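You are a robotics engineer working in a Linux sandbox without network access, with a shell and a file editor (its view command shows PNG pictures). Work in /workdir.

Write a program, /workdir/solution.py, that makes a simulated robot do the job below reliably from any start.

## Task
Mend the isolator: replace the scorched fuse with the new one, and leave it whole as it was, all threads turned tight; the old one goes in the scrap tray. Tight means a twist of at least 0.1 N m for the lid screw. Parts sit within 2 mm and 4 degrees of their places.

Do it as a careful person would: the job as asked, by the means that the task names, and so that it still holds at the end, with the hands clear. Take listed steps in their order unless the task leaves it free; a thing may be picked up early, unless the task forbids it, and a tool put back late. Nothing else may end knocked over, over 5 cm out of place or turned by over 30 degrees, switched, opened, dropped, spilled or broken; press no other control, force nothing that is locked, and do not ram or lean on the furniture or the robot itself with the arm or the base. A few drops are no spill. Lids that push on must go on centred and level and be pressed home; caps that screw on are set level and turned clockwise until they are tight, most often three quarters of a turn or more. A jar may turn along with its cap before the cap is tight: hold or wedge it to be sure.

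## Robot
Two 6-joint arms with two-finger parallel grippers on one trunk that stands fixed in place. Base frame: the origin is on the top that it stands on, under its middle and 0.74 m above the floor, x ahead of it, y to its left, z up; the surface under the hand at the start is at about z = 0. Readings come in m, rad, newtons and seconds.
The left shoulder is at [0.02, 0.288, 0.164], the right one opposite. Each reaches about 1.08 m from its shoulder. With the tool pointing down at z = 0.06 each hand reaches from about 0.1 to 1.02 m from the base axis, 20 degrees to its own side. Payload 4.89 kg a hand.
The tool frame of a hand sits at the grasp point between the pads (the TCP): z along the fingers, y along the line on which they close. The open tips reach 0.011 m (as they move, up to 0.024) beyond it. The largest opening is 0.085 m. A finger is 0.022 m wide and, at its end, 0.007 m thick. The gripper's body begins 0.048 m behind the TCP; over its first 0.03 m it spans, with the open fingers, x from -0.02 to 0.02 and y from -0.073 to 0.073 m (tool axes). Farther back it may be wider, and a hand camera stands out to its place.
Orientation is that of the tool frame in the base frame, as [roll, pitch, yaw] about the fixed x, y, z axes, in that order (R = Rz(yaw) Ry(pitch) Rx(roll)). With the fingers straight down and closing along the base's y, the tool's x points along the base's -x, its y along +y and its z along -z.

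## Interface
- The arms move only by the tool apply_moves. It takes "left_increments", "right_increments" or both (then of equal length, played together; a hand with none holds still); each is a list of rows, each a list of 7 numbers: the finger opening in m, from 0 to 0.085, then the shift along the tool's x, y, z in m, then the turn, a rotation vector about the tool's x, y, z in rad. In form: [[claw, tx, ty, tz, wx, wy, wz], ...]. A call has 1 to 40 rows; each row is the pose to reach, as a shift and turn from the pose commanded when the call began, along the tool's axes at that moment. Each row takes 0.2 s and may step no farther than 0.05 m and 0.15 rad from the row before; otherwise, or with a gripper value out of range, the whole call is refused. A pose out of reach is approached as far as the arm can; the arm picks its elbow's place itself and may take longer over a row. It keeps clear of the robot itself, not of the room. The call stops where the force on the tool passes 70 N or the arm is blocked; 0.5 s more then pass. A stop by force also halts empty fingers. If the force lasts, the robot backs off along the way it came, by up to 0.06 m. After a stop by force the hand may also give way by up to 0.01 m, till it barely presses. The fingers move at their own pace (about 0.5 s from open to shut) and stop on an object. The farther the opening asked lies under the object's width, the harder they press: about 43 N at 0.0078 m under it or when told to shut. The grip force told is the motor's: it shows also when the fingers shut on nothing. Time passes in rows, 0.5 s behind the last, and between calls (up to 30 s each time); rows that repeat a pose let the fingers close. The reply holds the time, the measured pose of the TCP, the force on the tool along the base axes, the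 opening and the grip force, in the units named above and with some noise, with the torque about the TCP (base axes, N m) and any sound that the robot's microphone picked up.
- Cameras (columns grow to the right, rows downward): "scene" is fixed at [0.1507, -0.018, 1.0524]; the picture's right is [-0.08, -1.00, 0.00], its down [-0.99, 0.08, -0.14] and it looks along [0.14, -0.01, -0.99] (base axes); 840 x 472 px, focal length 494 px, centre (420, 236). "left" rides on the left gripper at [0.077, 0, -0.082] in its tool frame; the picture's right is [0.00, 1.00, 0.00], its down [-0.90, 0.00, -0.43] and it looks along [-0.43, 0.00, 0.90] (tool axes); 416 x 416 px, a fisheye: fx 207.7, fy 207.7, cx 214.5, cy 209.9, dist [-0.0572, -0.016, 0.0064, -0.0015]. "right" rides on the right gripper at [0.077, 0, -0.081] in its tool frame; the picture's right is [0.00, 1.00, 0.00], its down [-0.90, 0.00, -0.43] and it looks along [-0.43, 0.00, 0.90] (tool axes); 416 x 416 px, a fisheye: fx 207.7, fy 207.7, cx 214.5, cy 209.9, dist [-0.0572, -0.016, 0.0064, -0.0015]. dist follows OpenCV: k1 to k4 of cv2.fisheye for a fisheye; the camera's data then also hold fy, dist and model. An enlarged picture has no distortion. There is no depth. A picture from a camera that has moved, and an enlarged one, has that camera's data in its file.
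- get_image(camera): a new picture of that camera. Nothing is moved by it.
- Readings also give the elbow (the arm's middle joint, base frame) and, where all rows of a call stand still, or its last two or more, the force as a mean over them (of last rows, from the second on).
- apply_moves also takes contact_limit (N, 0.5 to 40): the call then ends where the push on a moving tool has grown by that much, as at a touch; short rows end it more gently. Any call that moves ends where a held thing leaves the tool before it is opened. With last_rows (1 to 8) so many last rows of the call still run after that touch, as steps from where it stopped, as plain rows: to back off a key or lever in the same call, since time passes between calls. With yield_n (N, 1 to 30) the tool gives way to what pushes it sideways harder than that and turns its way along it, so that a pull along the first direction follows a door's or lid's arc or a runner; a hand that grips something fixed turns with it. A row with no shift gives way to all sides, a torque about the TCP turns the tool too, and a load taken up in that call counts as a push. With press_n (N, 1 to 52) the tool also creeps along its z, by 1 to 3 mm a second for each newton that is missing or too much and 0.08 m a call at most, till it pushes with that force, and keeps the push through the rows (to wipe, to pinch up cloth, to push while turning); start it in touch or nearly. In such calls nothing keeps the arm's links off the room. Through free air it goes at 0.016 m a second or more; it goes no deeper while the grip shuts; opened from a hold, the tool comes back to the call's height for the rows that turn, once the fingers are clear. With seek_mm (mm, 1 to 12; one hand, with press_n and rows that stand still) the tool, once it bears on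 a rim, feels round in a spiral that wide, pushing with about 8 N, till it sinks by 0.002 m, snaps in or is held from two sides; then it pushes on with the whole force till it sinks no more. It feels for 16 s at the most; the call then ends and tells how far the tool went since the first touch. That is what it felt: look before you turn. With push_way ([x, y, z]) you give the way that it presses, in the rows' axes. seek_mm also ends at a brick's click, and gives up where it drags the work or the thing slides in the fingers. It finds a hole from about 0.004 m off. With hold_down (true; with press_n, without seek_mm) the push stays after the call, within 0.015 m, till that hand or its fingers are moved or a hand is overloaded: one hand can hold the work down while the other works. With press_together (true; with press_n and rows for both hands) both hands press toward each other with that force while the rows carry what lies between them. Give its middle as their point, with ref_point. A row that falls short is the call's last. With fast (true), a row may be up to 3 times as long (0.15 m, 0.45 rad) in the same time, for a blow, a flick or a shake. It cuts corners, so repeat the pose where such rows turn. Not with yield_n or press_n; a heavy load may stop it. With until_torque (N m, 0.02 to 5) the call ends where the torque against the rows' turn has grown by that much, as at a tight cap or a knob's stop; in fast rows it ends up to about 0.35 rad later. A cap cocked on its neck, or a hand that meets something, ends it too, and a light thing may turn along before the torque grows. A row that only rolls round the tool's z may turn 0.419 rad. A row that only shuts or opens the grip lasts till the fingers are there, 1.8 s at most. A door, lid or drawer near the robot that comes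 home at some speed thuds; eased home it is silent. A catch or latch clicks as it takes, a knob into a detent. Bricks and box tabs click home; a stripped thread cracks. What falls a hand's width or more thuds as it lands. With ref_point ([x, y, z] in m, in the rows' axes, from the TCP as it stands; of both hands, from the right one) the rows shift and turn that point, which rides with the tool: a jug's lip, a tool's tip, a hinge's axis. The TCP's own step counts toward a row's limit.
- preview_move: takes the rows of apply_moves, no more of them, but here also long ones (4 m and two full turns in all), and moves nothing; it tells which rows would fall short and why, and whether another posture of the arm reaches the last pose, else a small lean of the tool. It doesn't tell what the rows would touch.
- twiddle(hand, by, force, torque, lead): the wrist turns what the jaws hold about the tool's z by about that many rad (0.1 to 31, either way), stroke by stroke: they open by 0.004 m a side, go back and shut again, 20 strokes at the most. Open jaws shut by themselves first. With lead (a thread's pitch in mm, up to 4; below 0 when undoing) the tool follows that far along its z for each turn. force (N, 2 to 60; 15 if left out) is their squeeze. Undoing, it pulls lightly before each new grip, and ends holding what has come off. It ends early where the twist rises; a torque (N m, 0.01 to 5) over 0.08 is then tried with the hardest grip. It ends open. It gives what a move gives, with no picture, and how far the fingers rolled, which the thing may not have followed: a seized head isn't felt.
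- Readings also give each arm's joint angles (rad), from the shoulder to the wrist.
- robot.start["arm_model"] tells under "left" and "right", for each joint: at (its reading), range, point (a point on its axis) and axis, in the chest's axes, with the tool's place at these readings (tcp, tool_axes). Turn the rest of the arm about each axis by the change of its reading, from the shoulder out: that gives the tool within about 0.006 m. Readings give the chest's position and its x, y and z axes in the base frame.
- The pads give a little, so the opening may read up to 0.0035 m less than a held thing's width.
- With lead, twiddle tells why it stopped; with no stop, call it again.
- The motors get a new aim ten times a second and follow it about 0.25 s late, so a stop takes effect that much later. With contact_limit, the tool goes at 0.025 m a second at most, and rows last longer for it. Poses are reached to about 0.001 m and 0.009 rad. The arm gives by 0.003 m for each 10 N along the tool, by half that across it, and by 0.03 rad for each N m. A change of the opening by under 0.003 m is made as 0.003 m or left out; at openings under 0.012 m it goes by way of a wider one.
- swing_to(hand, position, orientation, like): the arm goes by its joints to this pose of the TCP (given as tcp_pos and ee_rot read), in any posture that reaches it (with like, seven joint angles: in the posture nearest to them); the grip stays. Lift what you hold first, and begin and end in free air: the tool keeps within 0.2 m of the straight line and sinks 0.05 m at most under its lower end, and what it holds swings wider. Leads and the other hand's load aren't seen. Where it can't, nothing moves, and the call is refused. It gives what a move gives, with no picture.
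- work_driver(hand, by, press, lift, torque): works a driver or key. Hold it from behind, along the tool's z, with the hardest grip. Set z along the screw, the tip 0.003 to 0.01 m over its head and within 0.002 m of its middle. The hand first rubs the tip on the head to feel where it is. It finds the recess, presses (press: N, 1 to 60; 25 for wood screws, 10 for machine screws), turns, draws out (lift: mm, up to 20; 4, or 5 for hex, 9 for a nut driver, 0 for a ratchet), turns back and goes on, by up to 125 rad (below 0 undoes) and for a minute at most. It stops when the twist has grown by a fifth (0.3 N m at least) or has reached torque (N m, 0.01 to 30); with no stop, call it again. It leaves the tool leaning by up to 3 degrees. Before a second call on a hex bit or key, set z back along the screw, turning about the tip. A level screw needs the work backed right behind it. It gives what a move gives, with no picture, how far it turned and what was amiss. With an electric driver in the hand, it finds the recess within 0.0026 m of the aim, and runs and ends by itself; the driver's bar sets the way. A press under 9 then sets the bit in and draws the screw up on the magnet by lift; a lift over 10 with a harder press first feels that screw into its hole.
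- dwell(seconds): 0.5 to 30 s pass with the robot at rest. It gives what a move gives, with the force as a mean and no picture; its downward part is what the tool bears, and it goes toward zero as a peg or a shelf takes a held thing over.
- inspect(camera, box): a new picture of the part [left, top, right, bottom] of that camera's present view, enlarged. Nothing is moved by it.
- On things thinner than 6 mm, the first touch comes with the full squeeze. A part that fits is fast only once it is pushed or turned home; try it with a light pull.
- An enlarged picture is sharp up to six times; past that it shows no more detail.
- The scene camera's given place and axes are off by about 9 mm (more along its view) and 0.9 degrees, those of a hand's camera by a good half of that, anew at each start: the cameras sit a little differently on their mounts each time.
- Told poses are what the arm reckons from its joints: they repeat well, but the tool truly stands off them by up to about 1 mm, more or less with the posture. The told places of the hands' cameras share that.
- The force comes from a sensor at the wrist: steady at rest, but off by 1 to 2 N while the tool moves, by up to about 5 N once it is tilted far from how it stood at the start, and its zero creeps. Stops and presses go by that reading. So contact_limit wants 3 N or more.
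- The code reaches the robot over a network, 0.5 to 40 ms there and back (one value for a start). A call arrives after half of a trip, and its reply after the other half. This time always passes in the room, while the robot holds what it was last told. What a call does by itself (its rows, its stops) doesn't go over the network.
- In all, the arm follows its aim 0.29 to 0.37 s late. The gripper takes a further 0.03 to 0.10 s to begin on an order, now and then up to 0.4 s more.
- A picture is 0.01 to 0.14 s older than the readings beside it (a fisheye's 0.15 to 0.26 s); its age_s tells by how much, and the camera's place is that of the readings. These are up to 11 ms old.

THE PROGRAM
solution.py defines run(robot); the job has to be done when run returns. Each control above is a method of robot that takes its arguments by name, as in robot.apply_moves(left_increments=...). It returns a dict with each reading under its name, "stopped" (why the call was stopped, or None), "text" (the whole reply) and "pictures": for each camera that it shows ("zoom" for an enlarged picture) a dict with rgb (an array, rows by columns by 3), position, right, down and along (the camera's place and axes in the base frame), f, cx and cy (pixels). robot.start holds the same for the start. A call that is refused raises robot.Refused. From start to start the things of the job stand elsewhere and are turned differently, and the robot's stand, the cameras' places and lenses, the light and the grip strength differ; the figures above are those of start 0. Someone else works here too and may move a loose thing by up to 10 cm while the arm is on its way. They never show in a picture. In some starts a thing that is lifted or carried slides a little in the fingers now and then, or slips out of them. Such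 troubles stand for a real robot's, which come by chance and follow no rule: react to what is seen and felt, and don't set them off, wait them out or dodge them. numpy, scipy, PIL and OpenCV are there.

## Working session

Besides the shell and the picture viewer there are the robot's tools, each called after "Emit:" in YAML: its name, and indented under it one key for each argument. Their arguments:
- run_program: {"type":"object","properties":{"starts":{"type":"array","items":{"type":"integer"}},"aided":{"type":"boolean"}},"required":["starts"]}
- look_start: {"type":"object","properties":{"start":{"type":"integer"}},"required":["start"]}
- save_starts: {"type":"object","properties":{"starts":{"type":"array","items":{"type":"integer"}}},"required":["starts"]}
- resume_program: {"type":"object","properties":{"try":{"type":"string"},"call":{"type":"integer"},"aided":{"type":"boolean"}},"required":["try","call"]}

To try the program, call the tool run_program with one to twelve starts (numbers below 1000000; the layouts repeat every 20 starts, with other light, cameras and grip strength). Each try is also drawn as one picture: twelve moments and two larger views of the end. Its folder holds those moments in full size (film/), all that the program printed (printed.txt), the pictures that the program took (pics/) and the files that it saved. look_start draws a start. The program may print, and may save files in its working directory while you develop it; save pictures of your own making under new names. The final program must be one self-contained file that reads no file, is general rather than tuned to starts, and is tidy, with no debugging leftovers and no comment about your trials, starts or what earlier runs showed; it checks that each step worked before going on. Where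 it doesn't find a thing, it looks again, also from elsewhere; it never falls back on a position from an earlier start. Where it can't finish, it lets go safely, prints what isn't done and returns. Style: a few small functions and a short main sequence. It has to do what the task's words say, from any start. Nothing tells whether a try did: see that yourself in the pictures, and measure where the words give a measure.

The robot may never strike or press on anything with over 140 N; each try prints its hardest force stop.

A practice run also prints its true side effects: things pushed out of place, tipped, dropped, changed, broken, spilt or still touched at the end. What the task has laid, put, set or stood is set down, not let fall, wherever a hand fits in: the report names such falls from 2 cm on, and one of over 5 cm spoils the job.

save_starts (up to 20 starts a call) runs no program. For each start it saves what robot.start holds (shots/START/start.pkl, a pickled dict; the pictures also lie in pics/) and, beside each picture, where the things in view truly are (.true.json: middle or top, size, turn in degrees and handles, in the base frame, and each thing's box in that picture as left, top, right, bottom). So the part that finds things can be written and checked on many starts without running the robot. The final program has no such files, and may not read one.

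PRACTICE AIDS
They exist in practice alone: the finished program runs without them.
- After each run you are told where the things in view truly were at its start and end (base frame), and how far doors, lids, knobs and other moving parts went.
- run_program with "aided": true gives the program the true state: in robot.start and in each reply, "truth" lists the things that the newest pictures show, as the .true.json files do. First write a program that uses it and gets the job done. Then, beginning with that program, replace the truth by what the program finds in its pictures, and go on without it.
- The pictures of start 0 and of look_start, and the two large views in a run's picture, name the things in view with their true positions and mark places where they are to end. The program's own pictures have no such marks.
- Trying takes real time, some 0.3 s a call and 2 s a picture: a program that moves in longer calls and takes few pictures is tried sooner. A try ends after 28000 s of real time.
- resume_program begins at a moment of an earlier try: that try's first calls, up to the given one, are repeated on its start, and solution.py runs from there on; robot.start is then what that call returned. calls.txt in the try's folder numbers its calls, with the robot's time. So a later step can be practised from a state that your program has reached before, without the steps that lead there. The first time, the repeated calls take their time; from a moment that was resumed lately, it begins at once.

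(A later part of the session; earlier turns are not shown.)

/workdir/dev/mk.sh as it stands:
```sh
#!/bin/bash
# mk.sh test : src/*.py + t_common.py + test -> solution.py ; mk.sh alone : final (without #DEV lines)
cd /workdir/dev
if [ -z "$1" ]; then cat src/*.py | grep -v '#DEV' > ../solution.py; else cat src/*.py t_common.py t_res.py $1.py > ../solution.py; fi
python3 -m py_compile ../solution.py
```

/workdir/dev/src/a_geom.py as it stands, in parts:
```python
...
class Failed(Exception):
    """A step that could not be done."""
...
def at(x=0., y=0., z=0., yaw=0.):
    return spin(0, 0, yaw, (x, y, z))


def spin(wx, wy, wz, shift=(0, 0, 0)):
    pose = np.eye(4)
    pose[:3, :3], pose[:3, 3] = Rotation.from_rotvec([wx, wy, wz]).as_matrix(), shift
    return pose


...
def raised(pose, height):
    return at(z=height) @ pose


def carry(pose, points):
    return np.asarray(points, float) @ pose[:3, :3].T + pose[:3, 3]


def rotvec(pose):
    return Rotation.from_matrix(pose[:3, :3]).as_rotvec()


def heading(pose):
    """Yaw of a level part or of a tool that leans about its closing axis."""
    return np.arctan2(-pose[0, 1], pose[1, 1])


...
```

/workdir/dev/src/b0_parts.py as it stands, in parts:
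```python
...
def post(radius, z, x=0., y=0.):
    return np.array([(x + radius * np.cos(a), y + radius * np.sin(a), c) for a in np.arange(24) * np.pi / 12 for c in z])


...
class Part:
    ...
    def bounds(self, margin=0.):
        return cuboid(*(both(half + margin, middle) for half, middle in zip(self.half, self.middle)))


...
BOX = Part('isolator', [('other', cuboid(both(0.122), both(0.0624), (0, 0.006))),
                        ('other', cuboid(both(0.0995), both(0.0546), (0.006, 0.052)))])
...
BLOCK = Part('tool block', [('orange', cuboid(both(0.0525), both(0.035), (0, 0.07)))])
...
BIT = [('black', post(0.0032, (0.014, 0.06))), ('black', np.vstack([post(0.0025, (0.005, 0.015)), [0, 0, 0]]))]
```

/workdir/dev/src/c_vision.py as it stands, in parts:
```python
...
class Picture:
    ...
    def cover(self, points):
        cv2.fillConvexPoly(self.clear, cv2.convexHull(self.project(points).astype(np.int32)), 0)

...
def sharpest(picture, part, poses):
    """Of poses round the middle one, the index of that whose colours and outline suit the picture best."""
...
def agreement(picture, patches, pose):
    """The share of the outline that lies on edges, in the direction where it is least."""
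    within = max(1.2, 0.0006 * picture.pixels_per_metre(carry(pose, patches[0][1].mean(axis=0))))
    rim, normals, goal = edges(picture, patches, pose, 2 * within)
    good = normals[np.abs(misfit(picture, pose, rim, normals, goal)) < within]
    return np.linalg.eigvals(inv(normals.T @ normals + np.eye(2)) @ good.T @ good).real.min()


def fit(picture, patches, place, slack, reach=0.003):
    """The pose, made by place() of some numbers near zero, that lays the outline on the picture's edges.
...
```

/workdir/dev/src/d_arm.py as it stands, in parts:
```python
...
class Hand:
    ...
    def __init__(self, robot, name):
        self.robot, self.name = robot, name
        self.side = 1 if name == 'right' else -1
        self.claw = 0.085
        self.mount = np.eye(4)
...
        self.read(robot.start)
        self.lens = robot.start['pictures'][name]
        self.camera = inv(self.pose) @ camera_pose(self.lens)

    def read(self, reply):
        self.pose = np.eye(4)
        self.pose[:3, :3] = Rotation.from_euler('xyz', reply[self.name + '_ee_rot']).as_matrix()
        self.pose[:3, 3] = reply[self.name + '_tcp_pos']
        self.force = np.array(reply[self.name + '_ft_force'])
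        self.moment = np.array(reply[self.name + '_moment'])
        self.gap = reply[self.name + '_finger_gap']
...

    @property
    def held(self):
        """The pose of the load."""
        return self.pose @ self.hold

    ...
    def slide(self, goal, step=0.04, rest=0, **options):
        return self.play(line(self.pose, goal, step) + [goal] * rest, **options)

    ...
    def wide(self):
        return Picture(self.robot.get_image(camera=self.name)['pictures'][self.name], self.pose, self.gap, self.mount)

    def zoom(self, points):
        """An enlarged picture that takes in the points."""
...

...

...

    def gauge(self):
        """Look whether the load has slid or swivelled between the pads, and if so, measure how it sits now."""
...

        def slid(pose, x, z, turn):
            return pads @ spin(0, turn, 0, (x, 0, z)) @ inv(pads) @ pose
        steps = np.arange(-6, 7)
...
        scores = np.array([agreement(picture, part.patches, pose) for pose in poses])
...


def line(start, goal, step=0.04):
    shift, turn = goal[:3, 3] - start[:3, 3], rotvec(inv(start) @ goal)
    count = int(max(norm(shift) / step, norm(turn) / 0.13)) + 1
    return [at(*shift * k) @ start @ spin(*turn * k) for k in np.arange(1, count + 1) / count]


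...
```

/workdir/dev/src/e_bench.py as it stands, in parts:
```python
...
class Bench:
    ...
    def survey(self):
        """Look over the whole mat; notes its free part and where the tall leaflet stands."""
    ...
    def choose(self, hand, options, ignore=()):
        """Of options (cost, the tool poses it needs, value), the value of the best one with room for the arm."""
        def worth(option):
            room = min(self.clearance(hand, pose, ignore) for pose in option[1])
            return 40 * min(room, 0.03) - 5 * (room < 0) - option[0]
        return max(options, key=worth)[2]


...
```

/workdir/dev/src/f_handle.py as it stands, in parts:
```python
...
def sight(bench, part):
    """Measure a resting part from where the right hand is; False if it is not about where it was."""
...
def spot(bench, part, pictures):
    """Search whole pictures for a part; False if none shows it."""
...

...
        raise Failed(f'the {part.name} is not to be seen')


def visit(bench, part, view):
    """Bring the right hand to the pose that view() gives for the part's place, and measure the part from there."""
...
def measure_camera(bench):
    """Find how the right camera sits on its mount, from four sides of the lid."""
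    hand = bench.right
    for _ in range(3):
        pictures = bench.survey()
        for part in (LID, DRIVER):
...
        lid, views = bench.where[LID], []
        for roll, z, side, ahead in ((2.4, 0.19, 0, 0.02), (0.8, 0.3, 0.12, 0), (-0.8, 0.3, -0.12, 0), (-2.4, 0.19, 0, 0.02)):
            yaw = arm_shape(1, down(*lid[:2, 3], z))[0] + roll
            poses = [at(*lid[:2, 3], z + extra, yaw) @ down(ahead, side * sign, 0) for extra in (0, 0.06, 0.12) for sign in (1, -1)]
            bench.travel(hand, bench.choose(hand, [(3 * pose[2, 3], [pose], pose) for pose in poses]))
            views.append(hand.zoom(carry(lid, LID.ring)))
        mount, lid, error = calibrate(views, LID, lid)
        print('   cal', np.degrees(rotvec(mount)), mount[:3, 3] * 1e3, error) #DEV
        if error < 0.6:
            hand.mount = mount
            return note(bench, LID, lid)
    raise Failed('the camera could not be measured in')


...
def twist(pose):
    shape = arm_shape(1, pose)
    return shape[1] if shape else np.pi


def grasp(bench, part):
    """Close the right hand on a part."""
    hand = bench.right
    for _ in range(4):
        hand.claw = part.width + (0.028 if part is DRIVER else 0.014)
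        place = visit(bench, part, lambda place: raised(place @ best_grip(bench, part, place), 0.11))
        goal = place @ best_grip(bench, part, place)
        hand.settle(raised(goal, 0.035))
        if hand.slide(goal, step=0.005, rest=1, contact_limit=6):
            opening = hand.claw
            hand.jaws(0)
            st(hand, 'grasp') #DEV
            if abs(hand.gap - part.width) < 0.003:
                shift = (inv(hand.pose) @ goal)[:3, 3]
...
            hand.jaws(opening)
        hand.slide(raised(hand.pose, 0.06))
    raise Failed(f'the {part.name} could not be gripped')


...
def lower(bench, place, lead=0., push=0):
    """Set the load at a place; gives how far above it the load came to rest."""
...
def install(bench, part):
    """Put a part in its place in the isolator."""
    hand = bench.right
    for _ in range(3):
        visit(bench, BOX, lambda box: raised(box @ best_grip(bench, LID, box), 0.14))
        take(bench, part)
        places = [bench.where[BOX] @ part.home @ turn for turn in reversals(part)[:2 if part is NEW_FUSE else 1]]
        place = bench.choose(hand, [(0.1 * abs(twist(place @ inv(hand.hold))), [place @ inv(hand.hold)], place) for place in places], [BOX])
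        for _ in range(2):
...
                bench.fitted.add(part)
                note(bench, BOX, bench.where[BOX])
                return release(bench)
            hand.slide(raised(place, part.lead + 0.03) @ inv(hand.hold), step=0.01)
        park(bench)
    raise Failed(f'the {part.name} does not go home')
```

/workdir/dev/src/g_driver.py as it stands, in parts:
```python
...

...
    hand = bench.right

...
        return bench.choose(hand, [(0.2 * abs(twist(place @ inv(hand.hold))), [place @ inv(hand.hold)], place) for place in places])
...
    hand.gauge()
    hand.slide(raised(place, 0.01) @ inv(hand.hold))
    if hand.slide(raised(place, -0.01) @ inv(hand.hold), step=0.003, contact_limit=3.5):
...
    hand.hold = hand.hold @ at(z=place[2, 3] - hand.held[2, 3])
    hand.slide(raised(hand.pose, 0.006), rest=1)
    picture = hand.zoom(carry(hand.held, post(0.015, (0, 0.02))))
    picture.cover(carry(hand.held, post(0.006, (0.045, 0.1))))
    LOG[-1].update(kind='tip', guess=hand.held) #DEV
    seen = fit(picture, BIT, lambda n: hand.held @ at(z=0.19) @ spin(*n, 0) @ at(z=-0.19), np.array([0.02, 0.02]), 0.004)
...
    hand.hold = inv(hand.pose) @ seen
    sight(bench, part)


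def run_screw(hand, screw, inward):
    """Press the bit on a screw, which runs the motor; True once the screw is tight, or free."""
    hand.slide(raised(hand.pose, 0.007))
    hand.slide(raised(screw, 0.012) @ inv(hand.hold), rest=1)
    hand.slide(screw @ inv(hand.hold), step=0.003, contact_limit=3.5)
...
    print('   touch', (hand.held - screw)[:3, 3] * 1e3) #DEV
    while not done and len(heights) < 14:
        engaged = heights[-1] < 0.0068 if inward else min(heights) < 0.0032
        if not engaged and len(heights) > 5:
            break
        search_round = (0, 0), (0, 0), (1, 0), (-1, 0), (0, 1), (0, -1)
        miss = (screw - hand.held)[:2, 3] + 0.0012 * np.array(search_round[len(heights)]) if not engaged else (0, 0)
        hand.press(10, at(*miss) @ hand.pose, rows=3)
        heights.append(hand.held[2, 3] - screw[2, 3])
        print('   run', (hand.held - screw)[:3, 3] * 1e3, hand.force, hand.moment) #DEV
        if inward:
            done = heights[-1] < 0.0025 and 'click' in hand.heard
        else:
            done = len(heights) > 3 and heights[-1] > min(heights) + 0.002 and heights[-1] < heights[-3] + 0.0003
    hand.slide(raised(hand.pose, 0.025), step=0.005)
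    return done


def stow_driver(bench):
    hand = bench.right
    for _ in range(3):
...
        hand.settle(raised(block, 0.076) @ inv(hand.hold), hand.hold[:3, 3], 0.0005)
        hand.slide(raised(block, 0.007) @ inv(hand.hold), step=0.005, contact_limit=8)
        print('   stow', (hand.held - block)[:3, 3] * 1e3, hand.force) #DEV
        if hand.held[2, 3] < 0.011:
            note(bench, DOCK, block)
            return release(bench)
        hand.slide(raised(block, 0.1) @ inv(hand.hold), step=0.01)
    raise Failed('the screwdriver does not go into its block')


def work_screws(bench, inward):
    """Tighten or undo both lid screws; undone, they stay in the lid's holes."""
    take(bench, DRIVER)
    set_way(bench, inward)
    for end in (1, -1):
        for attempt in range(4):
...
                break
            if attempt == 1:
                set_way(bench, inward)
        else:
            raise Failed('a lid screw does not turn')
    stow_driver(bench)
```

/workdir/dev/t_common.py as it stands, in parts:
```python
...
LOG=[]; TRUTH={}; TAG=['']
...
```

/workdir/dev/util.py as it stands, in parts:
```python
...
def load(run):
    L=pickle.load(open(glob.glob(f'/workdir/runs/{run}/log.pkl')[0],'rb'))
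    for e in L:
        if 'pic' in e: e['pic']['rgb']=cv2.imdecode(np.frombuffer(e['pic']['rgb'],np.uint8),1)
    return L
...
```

View /tmp/a.png

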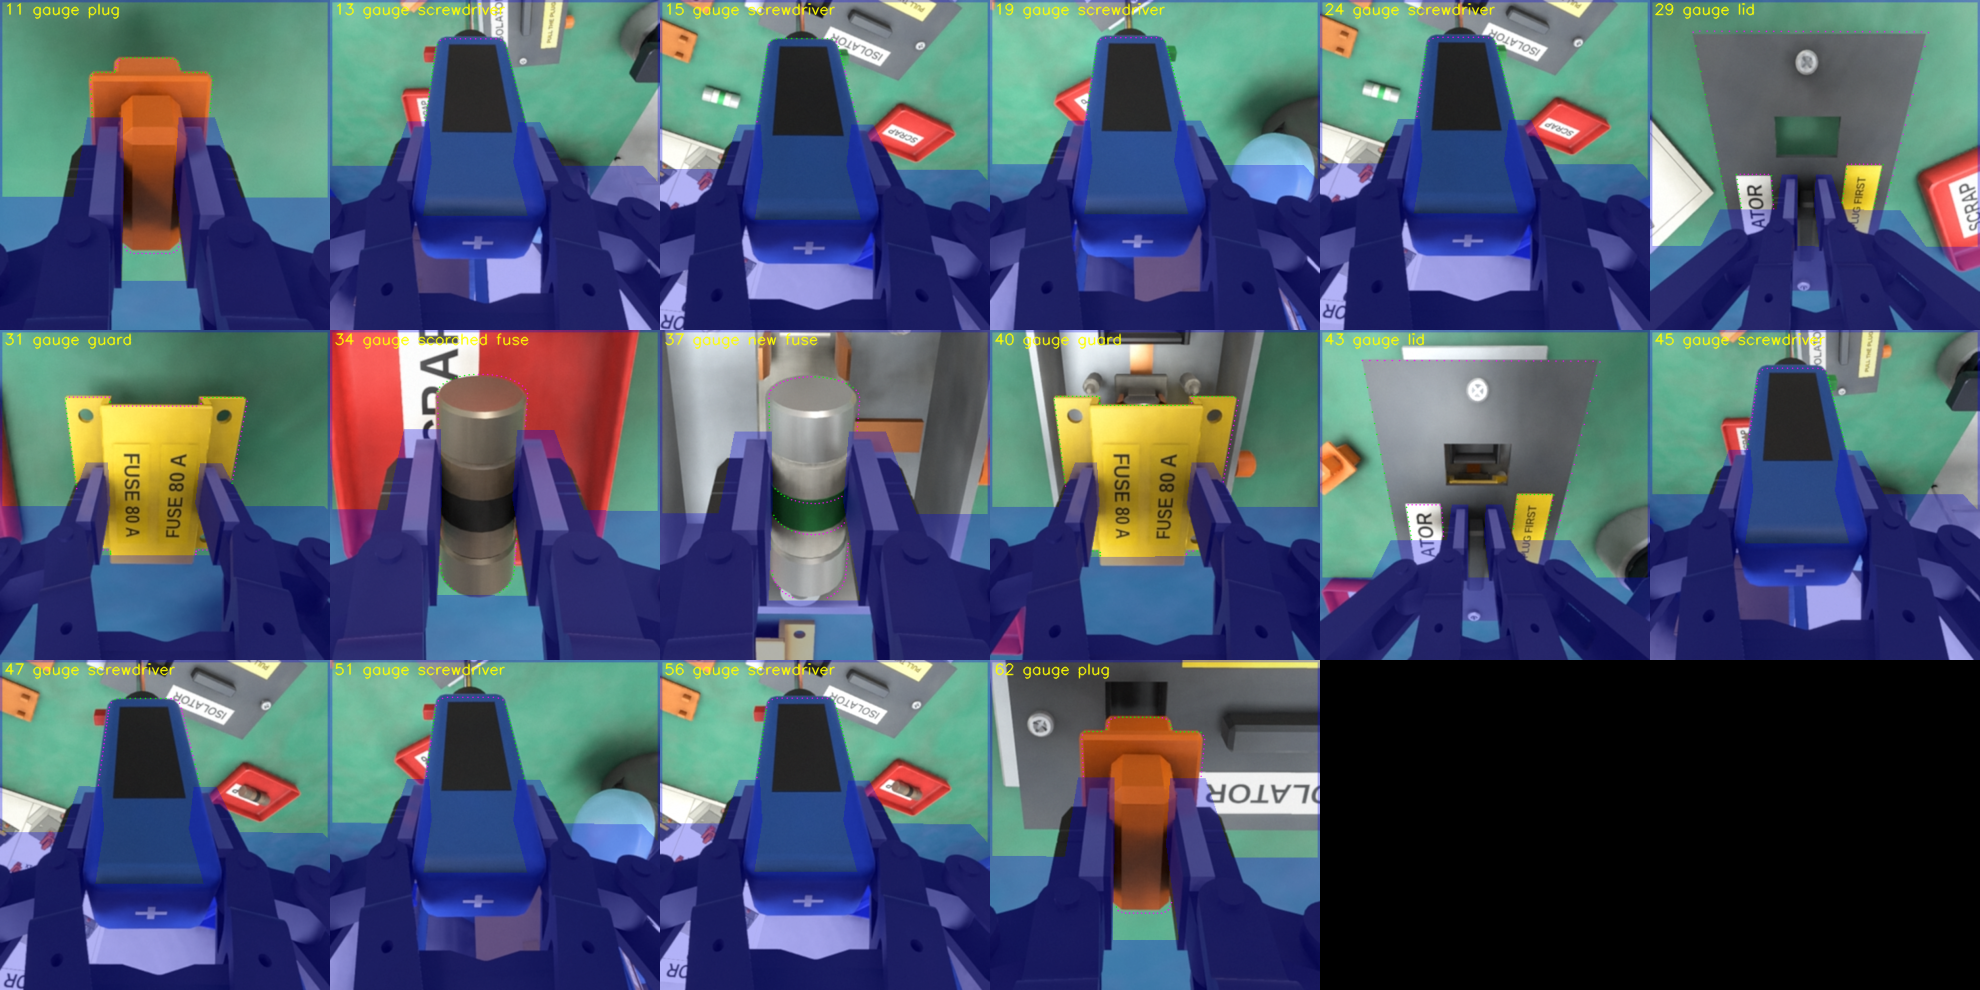

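```bash
cd /workdir/dev; python3 - <<'E'
p='src/d_arm.py'; s=open(p).read()
s=s.replace("self.load, self.hold = None, np.eye(4)\n","self.load, self.hold, self.bias, self.heard = None, np.eye(4), np.eye(4), ''\n")
s=s.replace("        self.text, self.stopped = reply['text'], reply['stopped']\n","        self.stopped = reply['stopped']\n        self.heard += ' '.join(line for line in reply['text'].splitlines() if 'heard' in line)\n")
i=s.index("    def gauge(self):"); j=s.index("def line(start")
s=s[:i]+'''    def load_picture(self):
        """A picture of the load, and the tool's pose as the camera has it at this short range."""
        picture = self.zoom(carry(self.held, self.load.bounds(0.008)))
        LOG[-1].update(kind='gauge', part=self.load.name, guess=self.pose @ self.bias @ self.hold) #DEV
        return picture, self.pose @ self.bias

    def take_on(self, part, hold):
        """Note a load that has just been gripped, and how it looks while its hold is known."""
        self.load, self.hold = part, hold
        picture, tool = self.load_picture()
        seen = fit(picture, part.patches, lambda n: tool @ at(*n) @ hold, np.full(3, 0.001))
        print('   bias', part.name, (inv(self.pose) @ seen @ inv(hold))[:3, 3] * 1e3, round(agreement(picture, part.patches, seen), 2)) #DEV
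        if agreement(picture, part.patches, seen) > 0.55:
            self.bias = inv(self.pose) @ seen @ inv(hold)

    def gauge(self):
        """Look whether the load has slid or swivelled between the pads, and if so, measure how it sits now."""
        part, (picture, tool) = self.load, self.load_picture()
        pads, kept = tool @ at(z=0.008), tool @ self.hold

        def slid(pose, x, z, turn):
            return pads @ spin(0, turn, 0, (x, 0, z)) @ inv(pads) @ pose
        steps = np.arange(-6, 7)
        poses = np.array([slid(kept, 0.0015 * x, 0.002 * z, 0.03 * turn) for x in steps for z in steps for turn in steps])
        starts = kept, poses[sharpest(picture, part, poses)]
        poses = [kept] + [fit(picture, part.patches, lambda n: slid(start, *n), np.array([0.001, 0.001, 0.01])) for start in starts]
        scores = np.array([agreement(picture, part.patches, pose) for pose in poses])
        print('   gauge', part.name, scores.round(2), *[np.r_[(inv(tool) @ p - self.hold)[[0, 2], 3] * 1e3, np.degrees(rotvec(inv(kept) @ p)[:2].sum())].round(1) for p in poses[1:]]) #DEV
        self.hold = inv(tool) @ poses[(scores - [0, 0.2, 0.25]).argmax()]


'''+s[j:]
open(p,'w').write(s)

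p='src/f_handle.py'; s=open(p).read()
s=s.replace('''                hand.load, hand.hold = part, at(shift[0], 0, shift[2]) @ inv(goal) @ place
                return
''','''                return hand.take_on(part, at(shift[0], 0, shift[2]) @ inv(goal) @ place)
''')
s=s.replace('''            spot(bench, part, pictures) or seek(bench, part)
''','''            seek(bench, part, pictures)
''').replace('''        spot(bench, part, pictures) or seek(bench, part)
''','''        seek(bench, part, pictures)
''')
s=s.replace('''def seek(bench, part):
    """Look for a part round the hand, then over the whole mat."""
    if not spot(bench, part, [bench.right.wide()]) and not spot(bench, part, bench.survey()):''','''def seek(bench, part, pictures=None):
    """Look for a part in the pictures or round the hand, then over the whole mat."""
    if not spot(bench, part, pictures or [bench.right.wide()]) and not spot(bench, part, bench.survey()):''')
s=s.replace('''        for _ in range(2):
            if lower(bench, place, part.lead, part.push) < 0.002:
''','''        for _ in range(2):
            hand.heard = ''
            height = lower(bench, place, part.lead, part.push)
            if height < 0.0015 - 0.00025 * (part.push - 8) * ('snap' not in hand.heard) / 4:
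''')
open(p,'w').write(s)

p='src/g_driver.py'; s=open(p).read()
i=s.index("def aim("); j=s.index("def run_screw")
s=s[:i]+'''def find_tip(bench, part, point):
    """Feel and see where the bit's tip is, at a point on top of a part, and measure the part from the same place."""
    hand = bench.right

    def upright(pose):
        yaws = [heading(pose)] if part is BLOCK else np.arange(12) * np.pi / 6
        places = [at(*carry(pose, point), yaw) for yaw in yaws]
        return bench.choose(hand, [(0.2 * abs(twist(place @ inv(hand.hold))), [place @ inv(hand.hold)], place) for place in places])
    place = upright(visit(bench, part, lambda pose: raised(upright(pose), 0.03) @ inv(hand.hold)))
    hand.gauge()
    hand.slide(raised(place, 0.01) @ inv(hand.hold))
    if hand.slide(raised(place, -0.01) @ inv(hand.hold), step=0.003, contact_limit=3.5):
        raise Failed(f'the bit does not meet the {part.name}')
    print('   tip touch', (hand.held - place)[:3, 3] * 1e3) #DEV
    hand.hold = hand.hold @ at(z=place[2, 3] - hand.held[2, 3])
    hand.slide(raised(hand.pose, 0.006), rest=1)
    picture = hand.zoom(carry(hand.held, post(0.015, (0, 0.02))))
    picture.cover(carry(hand.held, post(0.006, (0.045, 0.1))))
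    LOG[-1].update(kind='tip', guess=hand.held) #DEV
    seen = fit(picture, BIT, lambda n: hand.held @ at(z=0.19) @ spin(*n, 0) @ at(z=-0.19), np.array([0.02, 0.02]), 0.004)
    print('   tip', (seen - hand.held)[:3, 3] * 1e3, round(agreement(picture, BIT, seen), 2)) #DEV
    hand.hold = inv(hand.pose) @ seen
    sight(bench, part)


'''+s[j:]
s=s.replace('''    heights, done = [hand.held[2, 3] - screw[2, 3]], False
''','''    heights, done, hand.heard = [hand.held[2, 3] - screw[2, 3]], False, ''
''').replace("'click' in hand.text","'click' in hand.heard")
s=s.replace('''        block = visit(bench, BLOCK, lambda block: raised(block, 0.1) @ inv(hand.hold))
''','''        find_tip(bench, BLOCK, (-0.02, 0, 0.07))
        block = bench.where[BLOCK]
''').replace('''        hand.slide(raised(block, 0.1) @ inv(hand.hold), step=0.01)
        aim(bench, 1)
''','''        hand.slide(raised(block, 0.1) @ inv(hand.hold), step=0.01)
''')
s=s.replace('''            if run_screw(bench.right, aim(bench, end), inward):
''','''            find_tip(bench, BOX, (end * 0.075, 0, 0.056))
            if run_screw(bench.right, at(*carry(bench.where[BOX], (end * 0.088, 0, 0.056)), heading(bench.right.held)), inward):
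''')
open(p,'w').write(s)
E
python3 - <<'E'
p='/workdir/dev/src/f_handle.py'; s=open(p).read()
s=s.replace("if height < 0.0015 - 0.00025 * (part.push - 8) * ('snap' not in hand.heard) / 4:","if height < (0.002 if part.push <= 8 or 'snap' in hand.heard else -0.0015):")
open(p,'w').write(s)
E
./mk.sh t5 && echo ok
```

```text
ok
```

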